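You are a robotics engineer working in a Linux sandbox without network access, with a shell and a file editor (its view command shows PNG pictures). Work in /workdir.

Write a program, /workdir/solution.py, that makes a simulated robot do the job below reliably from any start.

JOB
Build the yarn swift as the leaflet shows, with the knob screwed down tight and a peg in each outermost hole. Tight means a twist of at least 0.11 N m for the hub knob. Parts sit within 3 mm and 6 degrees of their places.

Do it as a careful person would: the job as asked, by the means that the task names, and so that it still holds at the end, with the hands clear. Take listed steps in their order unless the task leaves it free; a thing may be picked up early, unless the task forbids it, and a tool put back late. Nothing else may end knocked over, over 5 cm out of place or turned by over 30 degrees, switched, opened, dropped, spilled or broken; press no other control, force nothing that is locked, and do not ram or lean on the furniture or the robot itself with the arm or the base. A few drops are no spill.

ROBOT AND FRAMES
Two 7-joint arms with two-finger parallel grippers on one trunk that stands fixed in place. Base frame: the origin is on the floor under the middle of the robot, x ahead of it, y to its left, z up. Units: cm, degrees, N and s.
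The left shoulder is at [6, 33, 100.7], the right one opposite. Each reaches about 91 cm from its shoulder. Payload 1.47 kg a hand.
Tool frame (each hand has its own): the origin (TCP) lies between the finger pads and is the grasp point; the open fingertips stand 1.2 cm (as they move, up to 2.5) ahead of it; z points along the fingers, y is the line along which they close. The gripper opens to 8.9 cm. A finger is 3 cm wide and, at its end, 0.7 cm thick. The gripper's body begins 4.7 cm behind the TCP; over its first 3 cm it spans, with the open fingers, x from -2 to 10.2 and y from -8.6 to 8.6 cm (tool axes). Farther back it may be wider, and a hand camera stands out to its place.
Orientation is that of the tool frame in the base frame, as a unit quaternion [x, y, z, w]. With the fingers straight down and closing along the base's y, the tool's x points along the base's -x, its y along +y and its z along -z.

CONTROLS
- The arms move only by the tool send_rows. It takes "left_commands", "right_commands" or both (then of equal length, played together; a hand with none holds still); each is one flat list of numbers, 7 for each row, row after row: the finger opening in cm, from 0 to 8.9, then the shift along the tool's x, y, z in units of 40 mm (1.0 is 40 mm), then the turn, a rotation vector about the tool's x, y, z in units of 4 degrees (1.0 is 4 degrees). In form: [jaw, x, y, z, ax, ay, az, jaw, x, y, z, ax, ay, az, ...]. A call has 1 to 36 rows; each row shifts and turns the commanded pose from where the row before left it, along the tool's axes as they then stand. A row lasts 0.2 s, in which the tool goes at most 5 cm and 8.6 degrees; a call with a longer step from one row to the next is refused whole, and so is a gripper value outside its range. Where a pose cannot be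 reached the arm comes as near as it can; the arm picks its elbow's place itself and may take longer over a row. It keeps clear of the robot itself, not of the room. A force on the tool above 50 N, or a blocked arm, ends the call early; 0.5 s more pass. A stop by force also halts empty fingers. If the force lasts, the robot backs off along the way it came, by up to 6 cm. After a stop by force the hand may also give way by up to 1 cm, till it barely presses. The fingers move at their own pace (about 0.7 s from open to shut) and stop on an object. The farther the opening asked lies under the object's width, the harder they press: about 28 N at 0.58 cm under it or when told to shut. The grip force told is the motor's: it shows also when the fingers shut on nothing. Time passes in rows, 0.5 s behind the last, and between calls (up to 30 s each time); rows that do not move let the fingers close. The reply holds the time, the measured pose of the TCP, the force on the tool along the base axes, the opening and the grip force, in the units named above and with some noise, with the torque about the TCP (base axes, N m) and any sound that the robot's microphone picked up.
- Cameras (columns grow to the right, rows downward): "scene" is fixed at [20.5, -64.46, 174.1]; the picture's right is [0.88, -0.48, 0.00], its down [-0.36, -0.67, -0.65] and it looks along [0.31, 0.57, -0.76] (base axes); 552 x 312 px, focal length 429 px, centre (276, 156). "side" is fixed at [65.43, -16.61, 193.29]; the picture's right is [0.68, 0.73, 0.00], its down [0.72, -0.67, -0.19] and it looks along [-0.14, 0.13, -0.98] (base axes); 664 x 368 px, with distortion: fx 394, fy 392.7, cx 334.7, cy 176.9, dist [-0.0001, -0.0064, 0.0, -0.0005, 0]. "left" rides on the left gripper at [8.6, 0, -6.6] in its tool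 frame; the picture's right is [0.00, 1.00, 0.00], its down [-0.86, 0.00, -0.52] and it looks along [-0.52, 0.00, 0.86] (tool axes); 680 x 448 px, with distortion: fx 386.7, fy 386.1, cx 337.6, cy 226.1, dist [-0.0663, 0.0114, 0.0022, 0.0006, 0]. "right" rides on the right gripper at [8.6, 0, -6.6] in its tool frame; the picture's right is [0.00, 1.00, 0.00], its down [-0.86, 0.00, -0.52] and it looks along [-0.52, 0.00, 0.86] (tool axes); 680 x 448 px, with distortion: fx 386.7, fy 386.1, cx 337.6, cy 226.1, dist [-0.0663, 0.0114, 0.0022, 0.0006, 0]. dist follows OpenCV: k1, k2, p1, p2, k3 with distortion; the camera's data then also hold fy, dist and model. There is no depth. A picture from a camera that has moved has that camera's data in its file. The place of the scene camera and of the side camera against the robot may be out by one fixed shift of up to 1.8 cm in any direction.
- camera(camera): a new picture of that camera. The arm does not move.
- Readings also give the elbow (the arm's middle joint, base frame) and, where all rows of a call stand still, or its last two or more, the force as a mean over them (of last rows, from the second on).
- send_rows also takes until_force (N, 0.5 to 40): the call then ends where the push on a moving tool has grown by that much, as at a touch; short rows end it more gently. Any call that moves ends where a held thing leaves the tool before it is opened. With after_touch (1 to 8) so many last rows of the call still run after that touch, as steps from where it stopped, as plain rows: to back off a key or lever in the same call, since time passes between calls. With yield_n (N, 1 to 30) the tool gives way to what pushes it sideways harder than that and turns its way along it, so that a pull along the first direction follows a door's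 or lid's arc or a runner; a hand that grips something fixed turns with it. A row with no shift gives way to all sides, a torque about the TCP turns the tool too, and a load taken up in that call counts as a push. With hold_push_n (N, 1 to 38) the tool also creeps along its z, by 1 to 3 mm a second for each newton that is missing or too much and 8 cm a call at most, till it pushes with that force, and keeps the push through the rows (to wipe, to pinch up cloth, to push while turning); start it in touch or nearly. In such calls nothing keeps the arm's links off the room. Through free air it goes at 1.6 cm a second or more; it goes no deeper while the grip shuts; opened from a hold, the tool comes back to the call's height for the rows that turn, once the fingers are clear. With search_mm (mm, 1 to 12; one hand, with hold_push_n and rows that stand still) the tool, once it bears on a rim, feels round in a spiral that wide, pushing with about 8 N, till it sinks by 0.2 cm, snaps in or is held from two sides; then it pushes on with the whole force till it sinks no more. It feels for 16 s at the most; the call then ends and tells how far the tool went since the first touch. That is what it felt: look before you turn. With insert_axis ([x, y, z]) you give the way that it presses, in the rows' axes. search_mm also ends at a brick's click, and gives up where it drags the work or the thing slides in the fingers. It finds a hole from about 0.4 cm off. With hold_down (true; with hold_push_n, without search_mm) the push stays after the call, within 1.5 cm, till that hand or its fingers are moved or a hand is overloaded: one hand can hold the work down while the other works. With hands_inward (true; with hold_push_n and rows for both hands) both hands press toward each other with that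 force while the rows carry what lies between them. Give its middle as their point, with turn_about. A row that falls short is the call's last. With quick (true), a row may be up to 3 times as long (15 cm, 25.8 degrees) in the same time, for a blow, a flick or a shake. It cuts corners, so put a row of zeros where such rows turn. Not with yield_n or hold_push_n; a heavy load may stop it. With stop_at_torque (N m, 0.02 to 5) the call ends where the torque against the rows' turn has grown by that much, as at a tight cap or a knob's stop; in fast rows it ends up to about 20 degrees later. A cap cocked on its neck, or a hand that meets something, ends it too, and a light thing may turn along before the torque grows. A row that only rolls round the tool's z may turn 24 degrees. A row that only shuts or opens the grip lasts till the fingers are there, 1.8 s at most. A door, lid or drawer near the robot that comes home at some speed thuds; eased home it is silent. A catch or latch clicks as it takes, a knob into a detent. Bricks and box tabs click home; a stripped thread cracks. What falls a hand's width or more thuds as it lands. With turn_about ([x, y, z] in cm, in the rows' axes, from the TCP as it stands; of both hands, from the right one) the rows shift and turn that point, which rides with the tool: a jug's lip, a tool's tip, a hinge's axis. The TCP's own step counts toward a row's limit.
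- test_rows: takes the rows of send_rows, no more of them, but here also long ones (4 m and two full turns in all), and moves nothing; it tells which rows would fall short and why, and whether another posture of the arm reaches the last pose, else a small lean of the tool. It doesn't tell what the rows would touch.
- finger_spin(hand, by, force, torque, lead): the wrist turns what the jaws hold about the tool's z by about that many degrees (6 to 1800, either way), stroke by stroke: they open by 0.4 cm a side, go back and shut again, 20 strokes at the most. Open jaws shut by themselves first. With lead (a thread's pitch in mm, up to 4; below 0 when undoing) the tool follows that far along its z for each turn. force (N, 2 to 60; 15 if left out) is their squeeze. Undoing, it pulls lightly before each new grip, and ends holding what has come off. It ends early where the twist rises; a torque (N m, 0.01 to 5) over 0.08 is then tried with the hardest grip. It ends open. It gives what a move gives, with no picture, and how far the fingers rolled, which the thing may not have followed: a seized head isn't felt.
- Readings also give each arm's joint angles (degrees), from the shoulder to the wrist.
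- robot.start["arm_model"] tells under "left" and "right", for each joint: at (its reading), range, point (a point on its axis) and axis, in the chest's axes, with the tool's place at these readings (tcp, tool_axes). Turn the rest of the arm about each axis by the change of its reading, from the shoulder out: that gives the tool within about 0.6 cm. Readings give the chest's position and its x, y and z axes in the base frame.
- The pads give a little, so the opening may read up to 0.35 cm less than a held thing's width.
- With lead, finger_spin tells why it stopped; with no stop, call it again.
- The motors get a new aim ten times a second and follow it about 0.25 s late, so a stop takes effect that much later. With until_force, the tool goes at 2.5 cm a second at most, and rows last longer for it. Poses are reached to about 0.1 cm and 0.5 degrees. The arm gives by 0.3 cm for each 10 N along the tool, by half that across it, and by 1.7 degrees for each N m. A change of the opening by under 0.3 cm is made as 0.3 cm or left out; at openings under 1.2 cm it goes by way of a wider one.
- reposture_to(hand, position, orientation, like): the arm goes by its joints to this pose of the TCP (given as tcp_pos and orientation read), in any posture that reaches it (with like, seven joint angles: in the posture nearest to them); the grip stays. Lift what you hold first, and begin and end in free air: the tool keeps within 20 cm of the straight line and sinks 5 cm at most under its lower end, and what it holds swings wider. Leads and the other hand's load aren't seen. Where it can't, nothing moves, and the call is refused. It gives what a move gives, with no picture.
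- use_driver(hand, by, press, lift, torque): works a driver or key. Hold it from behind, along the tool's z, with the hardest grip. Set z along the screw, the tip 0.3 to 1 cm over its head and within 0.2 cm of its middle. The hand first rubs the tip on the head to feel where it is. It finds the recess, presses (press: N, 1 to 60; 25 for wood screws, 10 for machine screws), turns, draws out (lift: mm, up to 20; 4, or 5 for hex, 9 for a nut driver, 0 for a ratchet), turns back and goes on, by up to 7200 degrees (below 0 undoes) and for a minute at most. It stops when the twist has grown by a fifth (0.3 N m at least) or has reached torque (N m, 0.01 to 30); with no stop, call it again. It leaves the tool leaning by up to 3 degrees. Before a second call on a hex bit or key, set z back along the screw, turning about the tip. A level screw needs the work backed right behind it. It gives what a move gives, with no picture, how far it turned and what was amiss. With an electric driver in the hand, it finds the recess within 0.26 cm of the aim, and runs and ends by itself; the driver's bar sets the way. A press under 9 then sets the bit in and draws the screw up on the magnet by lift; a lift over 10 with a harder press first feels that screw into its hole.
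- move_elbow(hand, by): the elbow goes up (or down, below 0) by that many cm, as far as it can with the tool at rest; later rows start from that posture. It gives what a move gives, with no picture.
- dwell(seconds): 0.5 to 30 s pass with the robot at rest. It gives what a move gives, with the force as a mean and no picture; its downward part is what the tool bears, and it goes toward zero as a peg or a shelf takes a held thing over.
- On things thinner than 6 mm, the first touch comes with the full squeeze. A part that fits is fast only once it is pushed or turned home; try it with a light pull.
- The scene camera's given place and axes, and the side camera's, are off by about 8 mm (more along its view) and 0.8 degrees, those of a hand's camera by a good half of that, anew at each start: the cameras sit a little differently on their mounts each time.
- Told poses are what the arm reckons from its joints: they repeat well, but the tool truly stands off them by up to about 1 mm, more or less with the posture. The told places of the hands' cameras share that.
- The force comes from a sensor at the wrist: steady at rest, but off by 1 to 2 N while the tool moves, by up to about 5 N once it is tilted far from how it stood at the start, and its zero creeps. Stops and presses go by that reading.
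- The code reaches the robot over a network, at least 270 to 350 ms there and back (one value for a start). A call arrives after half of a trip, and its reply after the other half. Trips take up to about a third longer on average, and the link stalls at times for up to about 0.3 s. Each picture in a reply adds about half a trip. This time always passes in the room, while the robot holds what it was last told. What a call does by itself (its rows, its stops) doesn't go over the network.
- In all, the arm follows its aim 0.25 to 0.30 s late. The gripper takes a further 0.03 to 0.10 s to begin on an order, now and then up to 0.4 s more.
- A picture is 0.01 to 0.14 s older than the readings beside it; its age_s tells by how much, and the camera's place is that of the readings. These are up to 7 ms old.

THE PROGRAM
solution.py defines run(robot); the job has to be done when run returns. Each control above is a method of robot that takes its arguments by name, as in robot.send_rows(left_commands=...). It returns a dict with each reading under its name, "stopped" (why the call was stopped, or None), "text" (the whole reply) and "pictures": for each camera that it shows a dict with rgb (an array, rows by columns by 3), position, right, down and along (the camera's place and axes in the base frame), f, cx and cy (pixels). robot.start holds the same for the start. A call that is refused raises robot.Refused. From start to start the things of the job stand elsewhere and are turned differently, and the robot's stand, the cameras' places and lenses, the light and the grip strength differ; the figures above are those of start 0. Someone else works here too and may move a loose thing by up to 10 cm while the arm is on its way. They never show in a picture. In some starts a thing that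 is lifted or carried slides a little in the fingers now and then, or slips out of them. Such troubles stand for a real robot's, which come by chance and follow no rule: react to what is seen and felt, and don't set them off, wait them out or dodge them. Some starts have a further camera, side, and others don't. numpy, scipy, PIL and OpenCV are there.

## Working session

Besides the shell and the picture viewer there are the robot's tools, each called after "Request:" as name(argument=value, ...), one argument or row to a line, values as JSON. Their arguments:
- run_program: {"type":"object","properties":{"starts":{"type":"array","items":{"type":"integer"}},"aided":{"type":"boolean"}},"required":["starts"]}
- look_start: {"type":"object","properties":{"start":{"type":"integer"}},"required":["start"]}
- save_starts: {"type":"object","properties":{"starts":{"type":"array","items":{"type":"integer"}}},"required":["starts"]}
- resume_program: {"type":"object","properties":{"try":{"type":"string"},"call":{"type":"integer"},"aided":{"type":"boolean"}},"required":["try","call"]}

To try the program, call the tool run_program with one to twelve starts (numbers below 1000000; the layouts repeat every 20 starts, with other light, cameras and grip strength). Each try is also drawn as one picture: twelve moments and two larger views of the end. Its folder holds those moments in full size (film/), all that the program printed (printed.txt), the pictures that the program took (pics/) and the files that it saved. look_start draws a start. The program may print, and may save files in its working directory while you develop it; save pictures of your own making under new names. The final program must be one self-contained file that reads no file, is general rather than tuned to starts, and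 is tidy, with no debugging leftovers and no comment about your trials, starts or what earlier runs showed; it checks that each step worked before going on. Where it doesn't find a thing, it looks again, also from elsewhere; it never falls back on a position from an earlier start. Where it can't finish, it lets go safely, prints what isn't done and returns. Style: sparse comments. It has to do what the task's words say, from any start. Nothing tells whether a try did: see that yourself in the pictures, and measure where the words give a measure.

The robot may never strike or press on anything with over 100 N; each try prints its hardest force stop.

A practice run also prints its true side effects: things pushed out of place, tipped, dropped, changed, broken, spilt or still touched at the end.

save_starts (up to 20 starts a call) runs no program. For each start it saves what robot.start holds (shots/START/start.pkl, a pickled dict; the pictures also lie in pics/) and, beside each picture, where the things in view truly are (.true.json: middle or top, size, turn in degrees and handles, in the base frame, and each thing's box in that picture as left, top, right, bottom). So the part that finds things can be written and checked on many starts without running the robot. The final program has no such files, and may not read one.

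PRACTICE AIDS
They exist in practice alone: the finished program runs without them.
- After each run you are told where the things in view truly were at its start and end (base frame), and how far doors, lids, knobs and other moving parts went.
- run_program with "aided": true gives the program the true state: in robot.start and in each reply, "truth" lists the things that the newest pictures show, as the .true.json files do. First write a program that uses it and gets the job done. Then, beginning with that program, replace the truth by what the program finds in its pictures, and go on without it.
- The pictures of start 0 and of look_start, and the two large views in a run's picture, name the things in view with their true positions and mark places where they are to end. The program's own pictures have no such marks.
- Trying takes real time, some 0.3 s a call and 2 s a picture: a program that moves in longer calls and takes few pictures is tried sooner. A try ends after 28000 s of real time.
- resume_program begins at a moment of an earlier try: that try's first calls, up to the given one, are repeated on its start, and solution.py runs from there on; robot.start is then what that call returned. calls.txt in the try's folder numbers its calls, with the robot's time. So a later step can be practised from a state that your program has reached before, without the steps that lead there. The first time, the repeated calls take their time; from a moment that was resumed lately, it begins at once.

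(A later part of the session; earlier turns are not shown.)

```bash
cd /workdir; sed -n 420,720p dev/act.py
```

```text
        if part is PEG and fit.support < 0.7:
            fit = max(fit, view.fit_nearby(part, self.where(part)), key=lambda fit: fit.score)
        least = 0.3 if self.holds(part) else 0.4
        if not (len(fit.holes) >= 3 and view.is_kind(part, fit.pose) if part.half else fit.support > least):
            raise Trouble(f'the {part.name} is not where it was')
        T = fit.pose
        rest = min(self.floor + np.array(RESTS.get(part, [0])), key=lambda z: abs(T[2, 3] + 0.1 - z))
        if self.hub is not None and stands(T) and abs(T[2, 3] - rest) < 0.7:
            T = view.fit(part, upright(*T[:2, 3], rest, heading_of(T)), (1, 1, 0.02, 0.1, 0.1, 3), 0.6).pose
        self.loose[part][0] = T
        return T

    def hover(self, hand, part):
        """Brings the open hand over a loose part and returns the grip to take."""
        hand.jaw = self.opening_for(part)
        grip = self.best_grip(hand, part)
        for look in range(5):
            far = part.half or part is FOOT or (look == 0 and part is not PEG)
            self.go(hand, raised(grip.tool, 9 if far else 5))
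            view = hand.look()
            T = self.refit(view, part, 0.8 if look else 1.8)
            grip = self.best_grip(hand, part, () if part in (FOOT, PEG) and stands(T) else self.clutter(view, part, T))
            if look and apart(grip.tool, view.tool) < 0.3 and abs(wrap(heading_of(grip.tool) - heading_of(view.tool))) < 12:
                break
        return grip

    def grasp(self, hand, part):
        _, tool, T = self.hover(hand, part)
        if part is FOOT:
            T = self.touch_foot(hand, heading_of(tool))
            hand.rise(part.grip - part.height + fingertips(part.width) - fingertips(hand.jaw))
        else:
            hand.move(raised(tool, 3.5))
            if hand.press(hand.pose()[2, 3] - tool[2, 3], 5, 0.3) > 0.3:
                if part is PEG and not stands(T):
                    self.shove(hand, T)
                raise Trouble(f'the fingers met something on the way to the {part.name}')
        if T[2, 3] + part.height < self.floor + 0.7 and stands(T):
            # The fingers ride up over a flat part on the bare mat unless they start in touch with the mat.
            hand.fingers(part.width + 0.6)
            hand.press(0.6, 2, 0.04)
        if not part.width - 0.55 < hand.fingers(0) < part.width + 0.3:
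            hand.let_go(self.opening_for(part))
            raise Trouble(f'the fingers did not close on the {part.name}')
        del self.loose[part][0]
        x, _, z = apply(inv(hand.pose()), T[:3, 3])
        hand.part, hand.held, hand.source = part, pose((x, 0, z), tool[:3, :3].T @ T[:3, :3]), T

    def pick(self, part):
        """Lifts a part, sets it upright if it has fallen, and returns the hand that holds it."""
        for _ in range(4):
            hand = self.make_room(part)
            self.grasp(hand, part)
            if stands(hand.source):
                if part is PEG:
                    self.rack = hand.source
            elif part is PEG and inv(hand.held)[2, 3] < PEG.height / 2:
                hand = self.hand_over(hand)
            hand.rise(3, pace=1.0)
            if stands(hand.source):
                if part is not FOOT:
                    self.in_hand(hand, hand.look())
                return hand
            if part is PEG:
                self.lay_clear(hand)
            else:
                self.tumble(hand)
        raise Trouble(f'the {part.name} could not be stood up')

    def in_hand(self, hand, view):
        """Measures how the held part sits between the fingers."""
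        part = hand.part
        expected = view.tool @ hand.held
        if part is SPACER and apart(expected, hand.source) > 2:
            # Its outline is lost against the foot, but its hole tells whether it has moved.
            pixel = view.hole(expected, part.holes[0], 0.4)
            if pixel is None or norm(pixel - view.project(apply(expected, (0, 0, part.height)))) > 2:
                raise Trouble('the spacer slid in the fingers')
            return
        swing = 3 if part is PEG else 0.2
        firm = view.fit(part, expected, (0.3, 0.3, 0.04, swing, 0.3, 0.3), 0.5)
        slid = [view.fit(part, expected @ pose((x, 0, z)), (0.3, 0.3, 0.3, swing, 0.3, 0.3), 0.4)
                for x, z, _ in 0.4 * ring(np.arange(0, 360, 90))]
        tipped = view.fit(part, expected, (1, 0.3, 1, swing, 0.5 if part in (WASHER, KNOB) else 8, 0.3), 1.0)
        free = max(*slid, tipped, key=lambda fit: fit.score)
        fit = free if free.score > 1.15 * firm.score + 10 or free.holes and not firm.holes else firm
        if part in (WASHER, PEG) and (fit.support < 0.45 or len(fit.holes) < len(part.holes)):
            askew = view.fit_askew(part, expected)
            fit = askew if askew.score > 1.15 * fit.score + 10 else fit
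        if fit.score < 60 or part is PEG and fit.support < 0.35 or part.holes and not fit.holes and fit is not firm:
            raise Trouble(f'the {part.name} is not seen in the fingers')
        hand.held = inv(view.tool) @ fit.pose

    def put_back(self, hand):
        """Sets the held part down where it was taken from."""
        part, place = hand.part, hand.source
        if part is PEG and stands(place):
            return self.rack_peg(hand)
        self.travel(hand, raised(place, 2.5) @ inv(hand.held))
        hand.press(2.7, 3, 0.15)
        hand.let_go(self.opening_for(part))
        self.loose[part].insert(0, place)
        hand.rise(6)

    def rack_peg(self, hand):
        """Puts the held peg into the hole that was emptied last or, failing that, lays it on the mat."""
        if self.rack is not None:
            mouth = raised(self.rack, PIN_LENGTH)
            with suppress(Trouble, self.robot.Refused):
                self.travel(hand, raised(mouth, 1.6) @ inv(hand.held))
                view = hand.look()
                pixel = view.hole(mouth, (0, 0, 0.5), 0.6)
                if pixel is not None:
                    mouth[:3, 3] = view.on_plane([pixel], mouth[2, 3])[0]
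                    self.insert_peg(hand, lambda view: mouth)
                    self.loose[PEG].insert(0, self.rack)
        if hand.part:
            self.tumble(hand)

    def shove(self, hand, T):
        """Pushes a lying peg lengthwise with the shut fingers, so that one end comes clear of what it lies against."""
        middle, points, bare = apply(T, (0, 0, PEG.height / 2)), self.obstacles(T), self.bare_spots()[1]

        def way(heading, aside, flip):
            line = apply(upright(*middle, heading), [(x, aside, 0) for x in range(-7, 1)])
            tools = [over(x, y, self.floor + 0.2 + fingertips(0), heading + flip) for x, y, _ in line[[0, -1]]]
            room = min(self.comfort(hand, PEG, tool, points) for tool in tools)
            return room + min(bare(line), 2.5) - 0.2 * abs(aside), *tools

        options = product(bearing(T[:, 2]) + np.array([0, 180]), (-0.7, 0, 0.7), (0, 180))
        _, start, end = max((way(*option) for option in options), key=lambda way: way[0])
        hand.rise(4)
        hand.fingers(0)
        self.go(hand, raised(start, 3))
        hand.press(3, 2.5, 0.15)
        hand.rise(0.2)
        with suppress(Trouble):
            hand.move(pose((end - start)[:3, 3]) @ hand.pose(), pace=0.4, until_force=5)
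        hand.rise(4)

    def lay_clear(self, hand):
        """Moves a lying peg that could only be taken by its head to a spot where its collar is free."""
        points, (cells, bare) = self.obstacles(), self.bare_spots()

        def merit(place):
            tools = place @ inv(hand.held), self.grips(PEG, place)[0][0]
            return min(bare(apply(place, PEG.cloud)) - 2, *(self.comfort(hand, PEG, tool, points) for tool in tools))

        near = cells[norm(cells - hand.source[:2, 3], axis=1) < 30]
        hand.source = max((lying(*xy, self.floor + PEG.radius, a) for xy, a in product(near, HEADINGS[::6])), key=merit)
        self.put_back(hand)

    def hand_over(self, giver):
        """Turns a peg that was picked up lying upright in the air, and has the other hand take it by its head."""
        taker, shown = self.other(giver), upright(38, 0, self.floor + HIGH - 3, 100 * giver.sign)
        self.unwind(giver, over(44, 20 * giver.sign, self.floor + HIGH, 0))
        self.travel(giver, shown @ inv(giver.held))
        self.loose[PEG].insert(0, giver.pose() @ giver.held)
        self.grasp(taker, PEG)
        giver.let_go(4.5)
        giver.move(giver.pose() @ pose((0, 0, -12)))
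        self.park(giver)
        return taker

    def tumble(self, hand):
        """Lets a part down on a clear spot with the hand leaning; a short one then falls onto its underside."""
        part, points, (cells, bare) = hand.part, self.obstacles(), self.bare_spots()

        def merit(xy):
            out = xy - hand.shoulder[:2]
            line = xy + out / norm(out) * np.r_[np.linspace(part.height, 0, 5), -3:-25:-3][:, None]
            room = min(norm(line[:, None] - points[:, :2], axis=2).min(), 3 * bare(line[:5]), 14)
            return room - 0.3 * max(abs(norm(out) - 55) - 6, 0)

        xy = max(cells, key=merit)
        self.travel(hand, over(*xy, self.floor + 6, bearing(xy - hand.shoulder[:2]), 60))
        hand.press(5, 2.5, 0.15)
        middle = apply(hand.pose() @ hand.held, part.middle)
        hand.let_go(self.opening_for(part))
        self.loose[part].insert(0, upright(*middle[:2], self.floor))
        hand.rise(6)

    # The foot

    def site_margin(self, xy):
        """By how much a place for the foot leaves room for both hands and for the arms to swing."""
        margins = [self.on_board(xy) - 9]
        for hand in self.hands:
            d = norm(xy - hand.shoulder[:2], axis=1)
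            margins += [(59 - d) / 2, d - 32]
        for part, room in ((PEG, 18.5), (SPACER, 9), (KNOB, 9.5), (WASHER, 10), (LOWER, 9), (UPPER, 12)):
            for T in self.loose[part]:
                margins.append(norm(xy[:, None] - apply(T, part.cloud)[:, :2], axis=2).min(axis=1) - room)
        return np.min(margins, axis=0)

    def best_site(self):
        here = self.where(FOOT)[:2, 3]
        cells = GRID[::5, ::5].reshape(-1, 2)
        sites = np.vstack([here, cells[self.on_board(cells) > 7]])
        worth = np.minimum(self.site_margin(sites), 2.5) - 0.02 * norm(sites - here, axis=1)
        worth[0] += 2
        return sites[worth.argmax()]

    def feel_top(self, hand, level):
        """Lowers the fingers astride the post, slowly from this level on; returns the height at which they rest."""
        hand.jaw = self.opening_for(FOOT)
        fast = hand.pose()[2, 3] - fingertips(hand.jaw) - level
        if hand.press(fast, 2.5, 0.4) > 0.3 or not 0.1 < hand.press(5, 2.5, 0.12) < 4.8:
            raise Trouble('the top of the foot was not felt')
        return hand.pose()[2, 3] - fingertips(hand.read('opening'))

    def touch_foot(self, hand, heading):
        """The foot's pose, at the height felt by the fingers."""
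        hand.jaw = self.opening_for(FOOT)
        hand.move(over(*self.where(FOOT)[:3, 3] + (0, 0, POST_TOP + 0.3 + fingertips(hand.jaw)), heading), pace=2.5)
        foot = self.refit(hand.look(), FOOT, 0.8)
        return upright(*foot[:2, 3], self.feel_top(hand, foot[2, 3] + FOOT.height + 2.5) - FOOT.height, heading)

    def stand_foot(self):
        """Leaves the foot where it is if there is room to build, or else carries it by its post to such a place."""
        site = self.best_site()
        if norm(site - self.where(FOOT)[:2, 3]) > 1.5:
            hand = self.pick(FOOT)
            hand.source = upright(*site, hand.source[2, 3], self.facing(hand, upright(*site, 0)))
            self.put_back(hand)
        for hand in self.hands[::-1]:
            self.calibrate(hand)
        if norm(self.best_site() - self.where(FOOT)[:2, 3]) > 1.5:
            raise Trouble('there is no room to build where the foot stands now')
        self.hub = self.loose[FOOT].pop()

    def calibrate(self, hand):
        """Finds how the camera really sits on the hand, from views of the foot from all sides and a touch on its top."""
        foot, views = self.where(FOOT), []
        ahead = bearing(foot[:3, 3] - hand.shoulder)
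        hand.jaw = 8.9
        for roll, height, side, pitch in ((120, 14, 0, 0), (60, 22, 0, 0), (0, 15, 6, 18), (0, 15, -6, -18),
                                          (-60, 22, 0, 0), (-120, 14, 0, 0)):
            T = over(*foot[:3, 3], ahead + roll, pitch) @ pose((0, side, -height))
            self.go(hand, self.in_reach(hand, T))
            views.append(hand.look())
            foot = self.refit(views[-1], FOOT, 1.8)
        floor = self.touch_foot(hand, ahead + roll)[2, 3]
        hand.rise(8)

        def scatter(x):
            places = [apply(view.told @ pose(x[:3], x[3:6]), p) for view, p in zip(views, seen)]
            return np.ravel(places - np.r_[x[6:], floor])

        for _ in range(2):
            seen = [(inv(view.camera) @ view.fit(FOOT, foot, (2, 2, 2, 0.05, 0.05, 0.05), 1.5).pose)[:3, 3] for view in views]
            x, miss = solve(scatter, [0.3, 0.3, 0.8] + [0.5] * 3 + [999] * 2, 0.04 ** -2)
            foot = upright(*x[6:], floor)
            for view in views:
                view.camera = view.told @ pose(x[:3], x[3:6])
        if miss.std() > 0.12:
            raise Trouble('the foot moved while it was measured')
        hand.mount, self.loose[FOOT], self.board[2, 3] = pose(x[:3], x[3:6]), [foot], floor

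    # Looking at the work

    def see_hub(self, view, elsewhere=()):
        places = [self.hub[:2, 3], *elsewhere]
        fits = [view.fit(FOOT, upright(*xy, self.floor), (1, 1, 0.07, 0.05, 0.05, 0.05)) for xy in places]
        fit = max(fits, key=lambda fit: fit.support)
        if fit.support < 0.15:
            raise Trouble('the foot is not where it was')
        self.hub = upright(*fit.pose[:3, 3])

    def see_cross(self, view, span):
        self.cross = view.spoke(self.hub, self.seat(LOWER)[2, 3] + LOWER.height, self.cross, span)

    def see_arm(self, view, quarter):
        """The pose of the arm that points so many quarter turns from the cross's heading."""
        fit = view.fit(SPOKE, self.seat(UPPER, self.cross + 90 * quarter), (0.15, 0.15, 0.1, 1.5, 2, 3))
        if len(fit.holes) < 2 or apart(fit.pose, self.hub) > 0.55:
            raise Trouble('the arms are not seen where the hub was')
        self.cross = heading_of(fit.pose) - 90 * quarter
        return fit.pose

    def overview(self):
        """Looks straight down on the hub; notes where it stands, how the cross is turned and which holes have pegs."""
        hand = self.hand_at_work()
        hand.jaw = 8.9
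        for _ in range(3):
            hub, ahead = self.hub, bearing(self.hub[:3, 3] - hand.shoulder)
            heading = ahead + wrap(4 * (self.cross - ahead)) / 4
            self.go(hand, self.in_reach(hand, upright(*hub[:3, 3], heading) @ over(-4, 0, 36, 0, 31)))
            view = hand.look()
            self.see_hub(view, view.spots('brown', self.floor + 1.6, 6.3, 7.3, (1, -0.7), 0.25)[:3])
            if LOWER in self.built:
                self.see_cross(view, 90)
            if apart(hub, self.hub) < 2 and (LOWER not in self.built or abs(wrap(4 * (self.cross - heading))) < 60):
                break
        collar = 0.7 * ring(np.arange(0, 360, 30)) + (0, 0, COLLAR)
        self.pegged = {k for k in range(4) if self.tight
                       and view.shows('pink', apply(self.peg_seat(self.cross + 90 * k), collar)).mean() > 0.5}
        return view

    def sits(self, view, part, seat, tolerance):
        fit = view.fit(part, seat, (0.1, 0.1, 0.5, 1.5, 1.5, 3))
```

```bash
cd /workdir; sed -n 720,1010p dev/act.py
```

```text
        fit = view.fit(part, seat, (0.1, 0.1, 0.5, 1.5, 1.5, 3))
        seen = len(fit.holes) >= 3 if part.half else fit.support > 0.35
        return seen and norm(fit.pose[:3, 3] - seat[:3, 3]) < tolerance

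    def over_hub(self):
        """Brings an open hand over the post and returns it with what it sees there."""
        hand = self.hand_at_work()
        hand.jaw = max(hand.jaw, 4.2)
        self.go(hand, over(*self.hub[:2, 3], self.floor + 16.5, self.facing(hand, self.hub)))
        view = hand.look()
        self.see_hub(view)
        return hand, view

    def is_on(self, part):
        """Checks afresh whether a part is at its seat."""
        self.built.discard(part)
        if part.half:
            view = self.overview()
            if part is LOWER:
                self.see_cross(view, 90)
            quarters = (0,) if part is LOWER else (0, 1)
            on = all(self.sits(view, SPOKE, self.seat(part, self.cross + 90 * k), 0.45) for k in quarters)
        elif part is SPACER:
            # It does not show against the foot, so the fingers feel for it.
            hand, top = self.over_hub()[0], self.seat(WASHER)[2, 3]
            on = abs(self.feel_top(hand, top + 0.6) - top) < 0.4
            hand.rise(7)
        else:
            on = self.sits(self.over_hub()[1], part, self.seat(part), 1.3 if part is KNOB and not self.tight else 0.45)
        if on:
            self.built.add(part)
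        return on

    # Putting on

    def align(self, hand, aim, gap, tolerance):
        """Brings the held part to `gap` over the pose that aim(view) gives, looking and correcting in turn."""
        for look in range(10):
            view = hand.look()
            self.in_hand(hand, view)
            target = raised(aim(view), gap)
            miss = inv(target) @ view.tool @ hand.held
            if norm(miss[:2, 3]) < tolerance * (1 + look / 5) and abs(miss[2, 3]) < 0.3 and norm(rotvec(miss)) < 1.2 + look / 8:
                return gap + miss[2, 3]
            tool = target @ inv(hand.held)
            hand.move(raised(tool, 0.4), tool, pace=1.0, rest=0)
        raise Trouble(f'the {hand.part.name} could not be lined up')

    def cross_headings(self):
        """Headings for the first arm that keep both arms off the knob and the pegs, and the first off the second."""
        def room(heading):
            first, second = (apply(self.seat(LOWER, heading + a), LOWER.cloud) for a in (0, 90))
            both = np.vstack([first, second])
            return min([6] + [bonus + norm(arms[:, None, :2] - apply(T, part.cloud)[:, :2], axis=2).min()
                              for arms, part, bonus in ((both, KNOB, 0), (both, PEG, 2), (first, UPPER, 0))
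                              for T in self.loose[part]])

        rooms = np.array([room(a) for a in HEADINGS])
        return HEADINGS[rooms > rooms.max() - 0.5]

    def put_on_post(self, part):
        """Takes a part and lowers it over the post, to its seat or, the knob, to the thread; returns the hand."""
        hand = self.pick(part)
        headings = self.cross_headings() if part is LOWER else self.cross + np.array([90, 270]) if part is UPPER else HEADINGS
        heading = self.facing(hand, self.hub, headings)
        depth = POST_TOP - SEATS[part]
        way_in, slack = (0.6, 0.3) if part is KNOB else (depth, 0.6)

        def aim(view):
            nonlocal heading
            self.see_hub(view)
            if part is UPPER:
                self.see_cross(view, 20)
                self.see_arm(view, 0)
                heading = self.cross + 90 + 180 * round((heading - self.cross - 90) / 180)
            return raised(self.seat(part, heading), depth)

        self.travel(hand, raised(self.seat(part, heading), depth + 2) @ inv(hand.held))
        for _ in range(3):
            left = hand.press(self.align(hand, aim, 0.6, 0.06) + way_in, 4, 0.15)
            if part is WASHER:
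                # The fingertips reach below it and come to rest on the spacer first.
                slack = 1 + np.clip(fingertips(part.width) - hand.held[2, 3], 0.3, 1.3)
            if slack < left and (left < depth - 0.7 or part is KNOB):
                left -= hand.feel_way_down(4)
            if left < slack or part is KNOB:
                if part is LOWER:
                    self.cross = heading
                return hand
            hand.rise(self.floor + POST_TOP + 1 - (hand.pose() @ hand.held)[2, 3], pace=1.0)
        raise Trouble(f'the {part.name} does not go onto the post')

    def fit_part(self, part):
        hand = self.put_on_post(part)
        hand.let_go(part.width + 1.2)
        hand.rise(6)

    def spin(self, hand, twist):
        """Screws the knob on by some turns; tells whether the twist was reached."""
        hand.part = hand.held = None
        hand.state = self.robot.finger_spin(hand=hand.side, by=900, lead=1.0, torque=twist)
        hand.jaw, stop = KNOB.width + 1.5, hand.state['stopped']
        if stop and 'twist' not in stop:
            raise Trouble(f'screwing the knob down stopped: {stop}')
        return bool(stop)

    def snug(self, hand):
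        """Gives the knob a last slow turn, which the foot may follow; tells whether the wrist felt it to be tight."""
        idle = hand.read('wrist_torque')[2]
        hand.fingers(0)
        stopped = hand.send([[0, 0, 0, 0, 0, 0, 0.25]] * 24, stop_at_torque=LAST_TWIST)
        felt = hand.read('wrist_torque')[2] - idle
        hand.fingers(KNOB.width + 1.5)
        return stopped or felt > 1.1 * TIGHT

    def fit_knob(self):
        self.tight = False
        if KNOB not in self.built:
            self.spin(self.put_on_post(KNOB), TWISTS[0])
        for twist in TWISTS:
            hand, _ = self.over_hub()
            hand.jaw = KNOB.width + 1.5
            grip = over(*self.seat(KNOB)[:3, 3] + (0, 0, 0.55 + fingertips(KNOB.width)), heading_of(hand.pose()))
            hand.move(raised(grip, 4))
            if hand.press(4, 4, 0.3) > 0.3:
                raise Trouble('the fingers met something on the way to the knob')
            self.tight = self.spin(hand, twist) and self.snug(hand)
            hand.rise(6)
            if self.tight:
                return

    # The pegs

    def hole_margin(self, hand, heading):
        T = self.peg_seat(heading)
        tool = over(*T[:2, 3], T[2, 3] + 14, 0)
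        room = [apart(T, peg) - 4 for peg in self.loose[PEG] if stands(peg)]
        return min([hand.spare(tool) - 1, self.on_board(T[:2, 3]) - 4] + room)

    def may_swing(self, turn):
        """Whether the cross can turn so far without meeting a peg that stands in a rack."""
        near = [bearing((T - self.hub)[:, 3]) for T in self.loose[PEG] if stands(T) and apart(T, self.hub) < 19]
        return all(np.sign(turn) * (angle - self.cross) % (90 if UPPER in self.built else 180) > abs(turn) + 12 for angle in near)

    def swing(self, turn):
        """Turns the cross, with the open fingers astride an arm that has no peg yet."""
        def way(k, flip):
            angles = self.cross + 90 * k + np.linspace(0, turn, int(abs(turn) / 4) + 2)
            return [self.seat(UPPER, a) @ upright(10.5, 0, 0.8 + fingertips(4.2), flip) @ DOWN for a in angles]

        def ease(option):
            hand, poses = option
            return min(min(hand.spare(T), (165 - abs(hand.roll(T))) / 5) for T in poses) - 2 * hand.parked

        ways = [way(k, flip) for k, flip in product(self.free_spokes(), (0, 180))]
        hand, poses = max(product(self.hands, ways), key=ease)
        hand.jaw = 4.2
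        self.go(hand, raised(poses[0], 3))
        if hand.press(3, 3, 0.2) > 0.3:
            raise Trouble('the fingers met the arm they were to turn')
        hand.move(*poses[1:], rest=0)
        self.cross += turn - 2.5 * np.sign(turn)
        hand.rise(4)

    def fit_peg(self):
        if len(self.pegged) == 4:
            return self.straighten_pegs()
        if not self.pegged:
            self.overview()
        hand = self.pick(PEG)
        k = max(self.free_spokes(), key=lambda k: self.hole_margin(hand, self.cross + 90 * k))
        radial = self.cross + 90 * k
        heading = self.facing(hand, self.peg_seat(radial), radial + np.array([90, 270]))

        def aim(view):
            return upright(*apply(self.see_arm(view, k), (PEG_RADIUS, 0, UPPER.height)), heading)

        self.travel(hand, upright(*self.peg_seat(radial)[:3, 3] + (0, 0, PIN_LENGTH + 2), heading) @ inv(hand.held))
        self.insert_peg(hand, aim)
        self.pegged.add(k)

    def insert_peg(self, hand, aim):
        """Lowers the held peg into the hole whose mouth aim(view) gives; lets go only once it is seen or felt to be in."""
        def sunk(left):
            view = hand.look()
            try:
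                self.in_hand(hand, view)
                return aim(view)[2, 3] - (view.tool @ hand.held)[2, 3]
            except Trouble:
                if left > 0.2:
                    raise
                return PIN_LENGTH

        caught = False
        for _ in range(6):
            if not caught:
                left = self.align(hand, aim, 0.8, 0.04) + PIN_LENGTH - 0.1
            left = hand.press(left, 2.5, 0.08)
            if sunk(left) > (0.5 if caught else 0.9):
                hand.let_go(PEG.width + 2.4)
                hand.rise(5, pace=1.5)
                return
            # A pin that slips in as the hand eases off is pushed on: pulled back, it would jam and lift the work.
            depth = 0
            while -0.2 < depth < 0.5 and left < PIN_LENGTH + 0.4:
                hand.rise(0.3, pace=0.4)
                left += 0.3
                depth = sunk(left)
            caught = depth > 0
        raise Trouble('the peg does not go into its hole')

    def leaning_pegs(self, view):
        """The seats of the pegs that lean in their holes, each with the way it leans."""
        leaning = []
        for k in self.pegged:
            seat = self.peg_seat(self.cross + 90 * k)
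            straight = view.fit(PEG, seat, (0.15, 0.15, 0.15, 1, 1, 0.1))
            fits = [view.fit(PEG, seat @ pose(turn=10 * axis), (0.15, 0.15, 0.3, 5, 5, 0.1))
                    for axis in ring(np.arange(0, 360, 60))]
            best = max(fits, key=lambda fit: fit.score)
            if tilt_of(best.pose) > 5 and best.score > 1.15 * straight.score:
                leaning.append((seat, bearing(best.pose[:, 2])))
        return leaning

    def straighten_pegs(self):
        """Brings the fingers loosely round each leaning peg, so that it stands up and sinks home."""
        for seat, lean in self.leaning_pegs(self.overview()):
            hand = max(self.hands, key=lambda hand: self.hole_margin(hand, heading_of(seat)))
            hand.jaw = 8.9
            heading = self.facing(hand, seat, lean + np.array([90, 270]))
            grip = over(*apply(seat, (0, 0, PEG.grip - 1 + fingertips(PEG.width))), heading)
            self.go(hand, raised(grip, 5))
            if hand.press(5, 3, 0.3) > 0.3:
                raise Trouble('the fingers met something on the way to a leaning peg')
            for opening in (5, 3.5, PEG.width + 0.3, PEG.width + 1.5):
                hand.fingers(opening)
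            hand.rise(6, pace=1.5)

    def has_pegs(self, count):
        view = self.overview()
        return len(self.pegged) >= count and (count < 4 or not self.leaning_pegs(view))

    # The whole

    def steps(self):
        """Each step's name, how it is done and how it is checked."""
        return [
            ('stand the foot', self.stand_foot, lambda: self.hub is not None),
            *[(f'put on the {part.name}', partial(self.fit_part, part), partial(self.is_on, part))
              for part in (SPACER, WASHER, LOWER, UPPER)],
            ('screw down the knob', self.fit_knob, lambda: self.is_on(KNOB) and self.tight),
            *[(f'put in peg {n}', self.fit_peg, partial(self.has_pegs, n)) for n in (1, 2, 3, 4)]]

    def attempt(self, name, step, done):
        """Does a step till its check passes; after any trouble it first takes stock of everything."""
        for again in range(TRIES):
            try:
                if again or self.hub is None:
                    self.withdraw()
                    if self.hub is not None:
                        self.overview()
                    if done():
                        return True
                    self.survey()
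                step()
                if done():
                    return True
                raise Trouble('the check failed')
            except (Trouble, self.robot.Refused) as why:
                print(f'Trying to {name}: {why}')
                self.troubles += 1
        return False

    def build(self):
        steps = self.steps()
        while steps and self.attempt(*steps[0]):
            del steps[0]
        for _ in range(3):
            try:
                self.withdraw()
                break
            except (Trouble, self.robot.Refused) as why:
                print(f'Trying to withdraw: {why}')
        print('Not done: ' + ', '.join(name for name, _, _ in steps) if steps else 'The yarn swift is built.')


def run(robot):
    Job(robot).build()
```

```bash
cd /workdir; cat dev/see.py; cat dev/x_lay.py; cat dev/mk.py; ls runs | tail -20
```

```text
"""Builds the yarn swift: spacer, washer, crossed arms and knob on the post, then the four pegs.

Poses are 4 x 4 matrices in the base frame (cm, degrees). A part's own frame has its origin
in the middle of its underside and z up. A heading is the direction of a frame's x axis.
"""
from collections import namedtuple
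from contextlib import suppress
from functools import partial
from itertools import product

import cv2
import numpy as np
from scipy import ndimage
from scipy.spatial.transform import Rotation

inv, norm = np.linalg.inv, np.linalg.norm


class Trouble(Exception):
    """A step did not work and has to be tried again."""


# Geometry

def pose(at=(0, 0, 0), turn=(0, 0, 0)):
    T = np.eye(4)
    T[:3, :3] = turn if np.ndim(turn) == 2 else Rotation.from_rotvec(turn, degrees=True).as_matrix()
    T[:3, 3] = at
    return T


def upright(x, y, z, heading=0):
    return pose((x, y, z), (0, 0, heading))


def raised(T, by):
    return pose((0, 0, by)) @ T


def apply(T, points):
    return np.asarray(points, float) @ T[:3, :3].T + T[:3, 3]


def rotvec(T):
    return Rotation.from_matrix(T[:3, :3]).as_rotvec(degrees=True)


def bearing(v):
    return np.degrees(np.arctan2(v[1], v[0]))


def heading_of(T):
    return bearing(T[:, 0])


def tilt_of(T):
    return np.degrees(np.arccos(np.clip(T[2, 2], -1, 1)))


def lying(x, y, z, heading):
    return upright(x, y, z, heading) @ pose(turn=(0, -90, 0))


def stands(T):
    return tilt_of(T) < 35


def apart(a, b):
    return norm(a[:2, 3] - b[:2, 3])


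def wrap(angle):
    return (angle + 180) % 360 - 180


def ring(angles):
    a = np.radians(angles)
    return np.stack([np.cos(a), np.sin(a), 0 * a], -1)


def solve(residual, sigma, weight=1.0, scales=(1e6,) * 3, start=0):
    """Robust Gauss-Newton fit of corrections that are expected to lie within sigma of zero."""
    prior = np.array(sigma, float) ** -2
    x = np.zeros(len(prior)) + start
    for scale in scales:
        e = residual(x)
        J = np.stack([residual(x + 1e-3 * k) - e for k in np.eye(len(x))]) * 1e3
        w = weight / (1 + (e / scale) ** 2) ** 2
        x -= np.linalg.solve(J * w @ J.T + np.diag(prior), J * w @ e + prior * x)
    return x, residual(x)


# The parts

class Part:
    """A turned shape given by (height, radius) pairs, or a bar of half length `half`.

    holes are (x, height, radius); grip is the fingertips' height over the underside.
    """

    def __init__(self, name, colour, profile, width, grip, half=0, holes=()):
        self.name, self.colour, self.width, self.grip, self.half, self.holes = name, colour, width, grip, half, holes
        h, r = np.array(profile, float).T
        self.height, self.radius = h[-1], r.max()
        self.h = np.union1d(h, np.arange(h[0], h[-1], 0.12))
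        self.r = np.interp(self.h, h, r)
        self.middle = np.array([0, 0, self.h.mean()])
        if half:
            self.cloud = np.array([(x, y, h[-1]) for x in np.linspace(-half, half, 35) for y in (-r[0], 0, r[0])])
        else:
            self.cloud = np.vstack([b * ring(np.arange(0, 360, 15)) + (0, 0, a) for a, b in profile])

    def gap(self, camera, rays, shaded=False):
        """Angle by which each ray passes outside the shape; camera is given in the part's frame.

        Where the sides may be lost in shade, the rim of the top counts as an outline too.
        """
        eye, d = camera[:3, 3], rays @ camera[:3, :3].T
        t = (self.h - eye[2]) / (d[:, 2:] + 1e-9)
        x, y = eye[0] + t * d[:, :1], eye[1] + t * d[:, 1:2]
        off = np.maximum(abs(x) - self.half, abs(y) - self.r) if self.half else np.hypot(x, y) - self.r
        angles = np.where(t > 0, off / abs(t), 1)
        whole, top = angles.min(axis=1), angles[:, -1]
        return np.where(shaded & (abs(top) < abs(whole)), top, whole)


BAR = [(0, 1.4), (1.8, 1.4)]
PEG_HOLES = [(x, 1.8, 0.5) for x in (-15.5, -12, -8.5, 8.5, 12, 15.5)]
FOOT = Part('foot', 'brown', [(0.4, 6.43), (1.6, 6.43), (1.9, 6.25), (2.6, 2.2)], 0.8, 3.4)
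SPACER = Part('spacer', 'brown', [(0, 2.17), (2.2, 2.17)], 4.35, 0.5, holes=[(0, 2.2, 0.43)])
WASHER = Part('washer', 'white', [(0, 2.1), (0.4, 2.1)], 4.2, -0.3, holes=[(0, 0.4, 0.45)])
LOWER = Part('arm with the notch up', 'pale', BAR, 2.8, 0.35, 17, [(0, 0.9, 0.43)] + PEG_HOLES)
UPPER = Part('arm with the notch down', 'pale', BAR, 2.8, 0.35, 17, [(0, 1.8, 0.43)] + PEG_HOLES)
SPOKE = Part('arm on the hub', 'pale', BAR, 2.8, 0.35, 17, PEG_HOLES)
KNOB = Part('knob', 'teal', [(0.05, 1.47), (1.95, 1.47), (2.18, 1.28), (2.5, 0.6)], 3.0, 0.65)
PEG = Part('peg', 'pink', [(1.55, 0.96), (3.65, 1), (4.6, 0.76), (8.1, 0.76), (8.77, 1.07), (9.32, 0.88), (9.5, 0.77)],
           2.1, 7.4)


# Seeing

CAMERA = pose((8.6, 0, -6.6), np.array([[0, -0.85568, -0.5175], [1, 0, 0], [0, -0.5175, 0.85568]]))
CELL = 0.2
GRID = np.stack(np.meshgrid(np.arange(10, 90, CELL), np.arange(-65, 80, CELL), indexing='ij'), -1)
Fit = namedtuple('Fit', 'pose score support holes')


def camera_of(picture):
    axes = np.array([picture[k] for k in ('right', 'down', 'along')]).T
    return pose(picture['position'], Rotation.from_matrix(axes).as_matrix())


def sample(image, pixels):
    at = np.moveaxis(pixels[..., ::-1], -1, 0)
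    if image.ndim == 3:
        return np.stack([sample(image[..., k], pixels) for k in range(3)], -1)
    return ndimage.map_coordinates(image.astype(np.float32, copy=False), at, order=1, mode='nearest')


class View:
    """A hand camera's picture, with its colours taken relative to the green mat's."""

    def __init__(self, picture, lens_place, mount):
        self.told = camera_of(picture)
        self.tool, self.camera = self.told @ inv(lens_place), self.told @ mount
        self.f = picture['f']
        self.lens = np.array([[self.f, 0, picture['cx']], [0, picture.get('fy', self.f), picture['cy']], [0, 0, 1]])
        self.dist = np.array(picture.get('dist', [0] * 5), float)
        rgb = picture['rgb'].astype(np.float32) + 1
        self.size = np.array(rgb.shape[1::-1])
        smooth = cv2.GaussianBlur(rgb, (0, 0), 1)
        r, g, b = cv2.split(smooth)
        green = (g > 1.3 * r) & (g > 0.85 * b) & (g > 40)
        mat = np.median(rgb[green], axis=0) if green.sum() > 2000 else np.float32([64, 106, 89])
        self.image = rgb / mat
        r, light, b = cv2.split(np.log(smooth / mat))
        red, blue = r - light, b - light
        self.masks = {
            'mat': (abs(red) < 0.25) & (abs(blue) < 0.1),
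            'brown': (red > 0.42) & (blue < 0.06) & (light < 0.25),
            'wood': (red > 0.5) & (blue < -0.03),
            'pale': (red > 0.45) & (blue < 0.05) & (light > 0.1),
            'white': (red > 0.15) & (red - blue < 0.66) & (light > 0.3),
            'pink': (red > 0.75) & (blue > 0.27),
            'teal': (red < 0.15) & (blue - 0.25 * red > 0.09)}

    def project(self, points):
        """Pixels of base-frame points; those far outside the picture come out at -1."""
        local = apply(inv(self.camera), points)
        seen = norm(local[..., :2], axis=-1) < 1.6 * local[..., 2]
        x, y = np.moveaxis(local[..., :2] / np.where(seen, local[..., 2], 1e9)[..., None], -1, 0)
        k1, k2, p1, p2, k3 = self.dist
        rr = x * x + y * y
        k = 1 + rr * (k1 + rr * (k2 + rr * k3))
        bent = np.stack([x * k + 2 * p1 * x * y + p2 * (rr + 2 * x * x), y * k + 2 * p2 * x * y + p1 * (rr + 2 * y * y)], -1)
        return np.where(seen[..., None], bent * self.lens.diagonal()[:2] + self.lens[:2, 2], -1)

    def inside(self, pixels, margin=0):
        return ((pixels >= margin) & (pixels <= self.size - 1 - margin)).all(axis=-1)

    def rays(self, pixels):
        if not len(pixels):
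            return np.zeros((0, 3))
        flat = cv2.undistortPoints(np.array(pixels, float).reshape(-1, 1, 2), self.lens, self.dist)[:, 0]
        return np.c_[flat, np.ones(len(flat))]

    def on_plane(self, pixels, z):
        d = self.rays(pixels) @ self.camera[:3, :3].T
        return self.camera[:3, 3] + d * ((z - self.camera[2, 3]) / np.minimum(d[:, 2:], -1e-3))

    def shows(self, colour, points):
        pixels = self.project(points)
        return sample(self.masks[colour], pixels) * self.inside(pixels)

    def misses(self, part, T, rays):
        return part.gap(inv(T) @ self.camera, rays, part.colour in ('pale', 'white')) * self.f

    def ignore(self, part, T):
        """Takes a known thing out of its colour's mask."""
        mask = self.masks[part.colour]
        pixels = np.argwhere(mask)
        mask[tuple(pixels[part.gap(inv(T) @ self.camera, self.rays(pixels[:, ::-1])) < 0.02].T)] = False

    def outline(self, part, T, gate):
        """Rays through the colour edges, found to a fraction of a pixel, that lie near the part's outline."""
        mask = ~self.masks['mat'] if part.colour == 'brown' else self.masks[part.colour]
        mask = ndimage.binary_opening(mask, np.ones((2, 2)))
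        p = np.argwhere(mask & ~ndimage.binary_erosion(mask))[:, ::-1].astype(float)
        p = p[self.inside(p, 5)]
        p = p[abs(self.misses(part, T, self.rays(p))) < gate]
        soft = cv2.GaussianBlur(mask.astype(np.float32), (0, 0), 2)
        out = -np.stack([sample(g, p) for g in np.gradient(soft)[::-1]], -1)
        out /= norm(out, axis=1, keepdims=True) + 1e-9
        for _ in range(3):
            line = sample(self.image, p[:, None] + out[:, None] * np.linspace(-4, 4, 17)[:, None])
            outer = line[:, -3:].mean(axis=1)
            step = line[:, :3].mean(axis=1) - outer
            share = np.einsum('ijk,ik->ij', line[:, 3:-3] - outer[:, None], step) / ((step ** 2).sum(1)[:, None] + 1e-6)
            shift = (share.clip(-0.2, 1.2).mean(axis=1) - 0.5) * 5.5
            p = p + out * shift[:, None]
        good = (sample(mask, p - 3 * out) > 0.5) & (sample(mask, p + 3 * out) < 0.5)
        return self.rays(p[good & (abs(shift) < 0.3) & (norm(step, axis=1) > 0.15)])

    def hole(self, T, hole, search):
        """Pixel of the middle of a hole whose rim shows within `search` cm of its expected place, or None."""
        x, h, radius = hole
        middle = np.array([x, 0, h], float)
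        at = apply(T, middle)
        if not self.inside(self.project(apply(T, middle + radius * ring(np.arange(0, 360, 90)))), 3).all():
            return None
        rim, fine = ring(np.arange(0, 360, 15)), 1.6 * norm(at - self.camera[:3, 3]) / self.f
        grid = np.stack(np.meshgrid(*[np.linspace(-1, 1, 11)] * 2, [0]), -1).reshape(-1, 1, 3)
        for span in (search, search / 4, search / 20):
            d = max(fine, span / 5)
            inner, outer = (sample(self.image[..., 0], self.project(apply(T, middle + span * grid + r * rim)))
                            for r in (radius - d, radius + d))
            drop = (outer - inner) / np.median(outer, axis=1, keepdims=True)
            best = np.tanh(2 * np.maximum(drop, -0.5 * drop)).mean(axis=1).argmax()
            middle = middle + span * grid[best, 0]
        return self.project(apply(T, middle)) if np.percentile(drop[best], 30) > 0.12 else None

    def fit(self, part, T, sigma, gate=0.8):
        """Refines a part's pose; sigma is its doubt along and about its own axes."""
        guess, x = T, np.zeros(6)
        scale = self.f / max(4, norm(apply(T, (0, 0, part.height / 2)) - self.camera[:3, 3]))
        for gate, rough in ((gate, True), (0.2, False)):
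            rays = self.outline(part, T, gate * scale + 2)
            count, rays = len(rays), rays[::len(rays) // 250 + 1]
            found = [(hole, self.hole(T, hole, max(gate, 0.3))) for hole in part.holes]
            found = [(hole, pixel) for hole, pixel in found if pixel is not None]
            spots = np.array([(hole[0], 0, hole[1]) for hole, _ in found]).reshape(-1, 3)
            pixels = np.array([pixel for _, pixel in found]).reshape(-1, 2)

            def residual(x):
                T = guess @ pose(x[:3], x[3:])
                return np.r_[self.misses(part, T, rays), (self.project(apply(T, spots)) - pixels).ravel()]

            trust = 0.3 if rough and len(found) > 1 else 40
            weight = np.r_[np.full(len(rays), min(0.3, trust / (len(rays) + 1))), np.full(pixels.size, 5.0)]
            x, e = solve(residual, sigma, weight, np.geomspace(gate * scale + 2, 1.2, 7), x)
            T = guess @ pose(x[:3], x[3:])
        close = 1 / (1 + (e / 1.5) ** 2) ** 2
        score = close[:len(rays)].sum() * count / max(1, len(rays))
        holes = [hole for (hole, _), miss in zip(found, norm(e[len(rays):].reshape(-1, 2), axis=1)) if miss < 2]
        local = apply(inv(self.camera) @ T, part.cloud)
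        hull = cv2.convexHull(np.float32(local[:, :2] / np.maximum(local[:, 2:], 1) * self.f))
        return Fit(T, score + 30 * len(holes), score / (0.9 * cv2.arcLength(hull, True) + 1), holes)

    def fit_loose(self, part, T, gate):
        if part.half:
            return self.fit(part, T, (1, 1, 1.5, 0.1, 3, 3), gate)
        return self.fit(part, T, (1, 1, 0.6, 0.1, 0.1, 0.1) if stands(T) else (0.6, 1.5, 1.5, 15, 4, 0.1), gate)

    def fit_any_way(self, part, xy, floor):
        """The best fit of a turned part that stands or lies with its middle near xy."""
        standing = self.fit_loose(part, upright(*xy, floor), 1.2)
        seeds = [lying(*xy, floor + part.radius, a) @ pose(-part.middle) for a in range(0, 360, 30)]
        best = max((self.fit_loose(part, T, 1.2) for T in seeds), key=lambda fit: fit.score)
        return best if best.score > 1.15 * standing.score else standing

    def fit_nearby(self, part, T):
        """The best fit a little way off the pose T or, if the part lies, also end for end."""
        seeds = [pose(shift) @ T for shift in ring(np.arange(0, 360, 60))]
        if not stands(T):
            seeds += [seed @ pose(2 * part.middle, (180, 0, 0)) for seed in seeds]
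        return max((self.fit_loose(part, seed, 0.8) for seed in [T, *seeds]), key=lambda fit: fit.score)

    def fit_askew(self, part, T):
        """The best fit of a turned part that was held at T and may have tipped a long way between the fingers."""
        pivot = pose((0, 0, part.grip + 1))
        seeds = [T @ pivot @ pose(turn=angle * axis) @ inv(pivot) for angle in (11, 22) for axis in ring(np.arange(0, 360, 45))]
        best = max((self.fit(part, seed, (0.8, 0.8, 0.5, 6, 6, 0.1), 1.0) for seed in seeds), key=lambda fit: fit.score)
        return self.fit(part, best.pose, (0.8, 0.8, 0.5, 6, 6, 0.1), 0.3)

    def fills(self, part, T):
        return self.shows(part.colour, apply(T, part.cloud * (0.7, 0.7, 1))).mean() > 0.7

    def plan(self, colour, z):
        """Where the colour shows on the level z, over the cells of GRID."""
        return self.shows(colour, np.dstack([GRID, np.full(GRID.shape[:2], z)])).astype(np.float32)

    def spots(self, colour, z, inner, outer, weights, least):
        """Places on the level z where a disc of one radius stands out from the ring round it."""
        n = int(outer / CELL) + 1
        r = CELL * np.hypot(*np.mgrid[-n:n + 1, -n:n + 1])
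        zones = r <= inner, (r > inner + 0.25) & (r <= outer)
        match = cv2.filter2D(self.plan(colour, z), -1, sum(w * zone / zone.sum() for w, zone in zip(weights, zones)))
        match = cv2.GaussianBlur(match, (0, 0), 0.7)
        peaks = (match > least) & (match == ndimage.maximum_filter(match, n + 2))
        return GRID[peaks][np.argsort(-match[peaks])]

    def find(self, part, floor, allowed):
        """Fits of the upright parts of this kind that stand on the level floor, or a little over it."""
        if part.half:
            return self.find_arms(part, floor, allowed)
        top = part.h[part.r > 0.99 * part.radius].max()
        seeds = self.spots(part.colour, floor + top, part.radius - 0.1, part.radius + 0.9, (1, -0.7), 0.45)
        fits = [self.fit_loose(part, upright(x, y, floor), 0.8) for x, y in seeds[allowed(seeds)][:10]]
        return [fit for fit in fits
                if (fit.support > 0.5 or fit.score > 100) and abs(fit.pose[2, 3] - floor) < 2.5 and self.fills(part, fit.pose)]

    def find_fallen(self, part, floor, allowed):
        size = max(part.radius, np.ptp(part.h) / 2)
        seeds = self.spots(part.colour, floor + part.radius, size, size + 1, (1, -0.3), 0.12)
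        fits = [self.fit_any_way(part, xy, floor) for xy in seeds[allowed(seeds)][:3]]
        return [fit for fit in fits if fit.support > 0.45 and self.fills(part, fit.pose)]

    def find_arms(self, part, floor, allowed):
        """Arms are found by their rows of holes. One end lies on the floor; the other may be propped up."""
        pits = self.spots('pale', floor + part.height, 0.35, 1.25, (-1, 1), 0.65)
        pits, fits = pits[allowed(pits)], []
        for i, j in np.argwhere(abs(norm(pits[:, None] - pits, axis=2) - 7) < 0.5):
            end = upright(*pits[i], floor, bearing(pits[j] - pits[i]))
            expected = apply(end, [(x + 15.5, 0, 0) for x, _, _ in part.holes])[:, :2]
            if (norm(expected[:, None] - pits, axis=2).min(axis=1) < 1.2).sum() < 3:
                continue
            fit = self.fit_loose(part, end @ pose((15.5, 0, 0)), 1.1)
            if fit.support < 0.5 or tilt_of(fit.pose) > 3 or abs(fit.pose[2, 3] - floor) > 1:
                ramps = [self.propped(end, slope) for slope in (7, 14, 21)]
                fit = max([fit] + [self.fit_loose(part, T, 1.1) for T in ramps], key=lambda fit: fit.score)
            if len(fit.holes) >= 4 and self.is_kind(part, fit.pose):
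                fits.append(fit)
        return fits

    def propped(self, end, slope):
        """The pose of an arm that rises at this slope and looks as if it lay flat from its outer hole at `end`."""
        hole, inner = apply(end, [(0, 0, 1.8), (7, 0, 1.8)])
        inner += (self.camera[:3, 3] - inner) * 7 * np.sin(np.radians(slope)) / (self.camera[2, 3] - inner[2])
        return upright(*hole, bearing(inner - hole)) @ pose(turn=(0, -slope, 0)) @ pose((15.5, 0, -1.8))

    def is_kind(self, arm, T):
        """The two arms differ in the height of their middle hole's rim."""
        pixel = self.hole(T, (0, 1.35, 0.43), 0.8)
        if pixel is None:
            return False
        low, high = norm(self.project(apply(T, [(0, 0, 0.9), (0, 0, 1.8)])) - pixel, axis=1)
        return (high - low if arm is LOWER else low - high) > 1.2

    def spoke(self, hub, z, near, span):
        """Heading of an arm that lies on the hub with its top at the level z."""
        headings = near + np.arange(-span, span, 0.5)
        along = ring(headings[:, None] + np.array([0, 180]))[:, :, None]
        across = np.cross((0, 0, 1), along)
        line = np.r_[hub[:2, 3], z] + along * np.arange(5, 16.6, 0.5)[:, None]
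        match = sum(w * self.shows('pale', line + across * y) for y, w in ((-1.9, -0.6), (-0.9, 1), (0.9, 1), (1.9, -0.6)))
        return headings[ndimage.gaussian_filter1d(match.sum(axis=(1, 2)), 3).argmax()]

# experiment: the last peg laid down or dropped by the racks, several times
import random
RND = random.Random(); EXP = dict(modes=['tight', 'drop', RND.choice(['across', 'tight', 'drop'])], centre=None); TRIES = 16
RND.shuffle(EXP['modes'])
_pick = Job.pick
def pick(self, part):
    if part is PEG and EXP['centre'] is None and len(self.loose[PEG]) == 4: EXP['centre'] = np.mean([T[:3, 3] for T in self.loose[PEG]], axis=0)
    hand = _pick(self, part)
    if part is PEG and len(self.pegged) == 3 and EXP['modes'] and EXP['centre'] is not None:
        mode = EXP['modes'][0]; c = np.r_[EXP['centre'][:2], self.floor]
        for _ in range(60):
            if mode == 'tight': dx, dy, a, pitch, z = RND.uniform(2, 7), RND.choice([-1.3, 1.3, 1.0, -1.0]), RND.uniform(-4, 4), 66, 2.5
            elif mode == 'across': dx, dy, a, pitch, z = RND.uniform(-2, 6), RND.uniform(-7, 2), RND.uniform(-60, 20), 62, 4
            else: dx, dy, a, pitch, z = RND.choice([-4, 4]) + RND.uniform(-2, 2), RND.choice([-4, 4]) + RND.uniform(-2, 2), RND.uniform(-90, 0), RND.uniform(-5, 5), 3.5
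            T = over(0, 0, 0, a, pitch); T[:3, 3] = c + (dx, dy, z) - (T @ hand.held)[:3, 3]
            if hand.spare(T) > 1 and hand.spare(raised(T, 8)) > 1 and room_for_hand(T, 2.1, 3.9, self.obstacles()) > 1.5: break
        else:
            log('EXP no lay', mode, hand.side)
            if hand.side == 'left':
                self.tumble(hand); raise Trouble('EXP tumbled')
            return hand
        del EXP['modes'][0]; log('EXP lay', mode, np.round([dx, dy, a], 1), hand.side)
        self.travel(hand, T)
        if mode != 'drop': hand.press(z - 0.2, 2, 0.15)
        hand.let_go(5); hand.rise(6)
        raise Trouble('EXP laid')
    return hand
Job.pick = pick
for _n in ('shove', 'lay_clear', 'hand_over', 'tumble', 'rack_peg'):
    def _w(self, *a, _f=getattr(Job, _n), _n=_n):
        log('EXP call', _n); return _f(self, *a)
    setattr(Job, _n, _w)
def print(*a, **k):
    if 'file' in k: return _print(*a, **k)
    _print('!!!', *a, file=LOG, flush=True)
    if not str(a[0]).startswith('Trying'): _print(*a)
"""mk.py [final] [resume=runs/X/state_i.pkl] [until=n] [extra=file] [save=0]"""
import sys,pickle,zlib,base64
a=dict(x.split('=') if '=' in x else (x,1) for x in sys.argv[1:])
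s=open('/workdir/dev/see.py').read()+open('/workdir/dev/act.py').read()
if 'final' not in a:
    r='None'
    if 'resume' in a:
        b=open(a['resume'],'rb').read(); print('resume at call',pickle.loads(b)[1]); r='__import__("zlib").decompress(__import__("base64").b64decode(%r))'%base64.b64encode(zlib.compress(b))
    s+='\nRESUME = %s\nSTEP1 = %s\nSAVE = %s\n'%(r,a.get('until',99),a.get('save',1))+open('/workdir/dev/shim.py').read()
    if 'extra' in a: s+=open(a['extra']).read()
open('/workdir/solution.py','w').write(s); compile(s,'s','exec')
041_start80
041_start81
041_start82
041_start83
041_start84
041_start85
041_start86
041_start87
043_start0
043_start1
043_start12
043_start3
043_start6
043_start9
044_start0
044_start1
044_start13
044_start2
044_start5
044_start7
```

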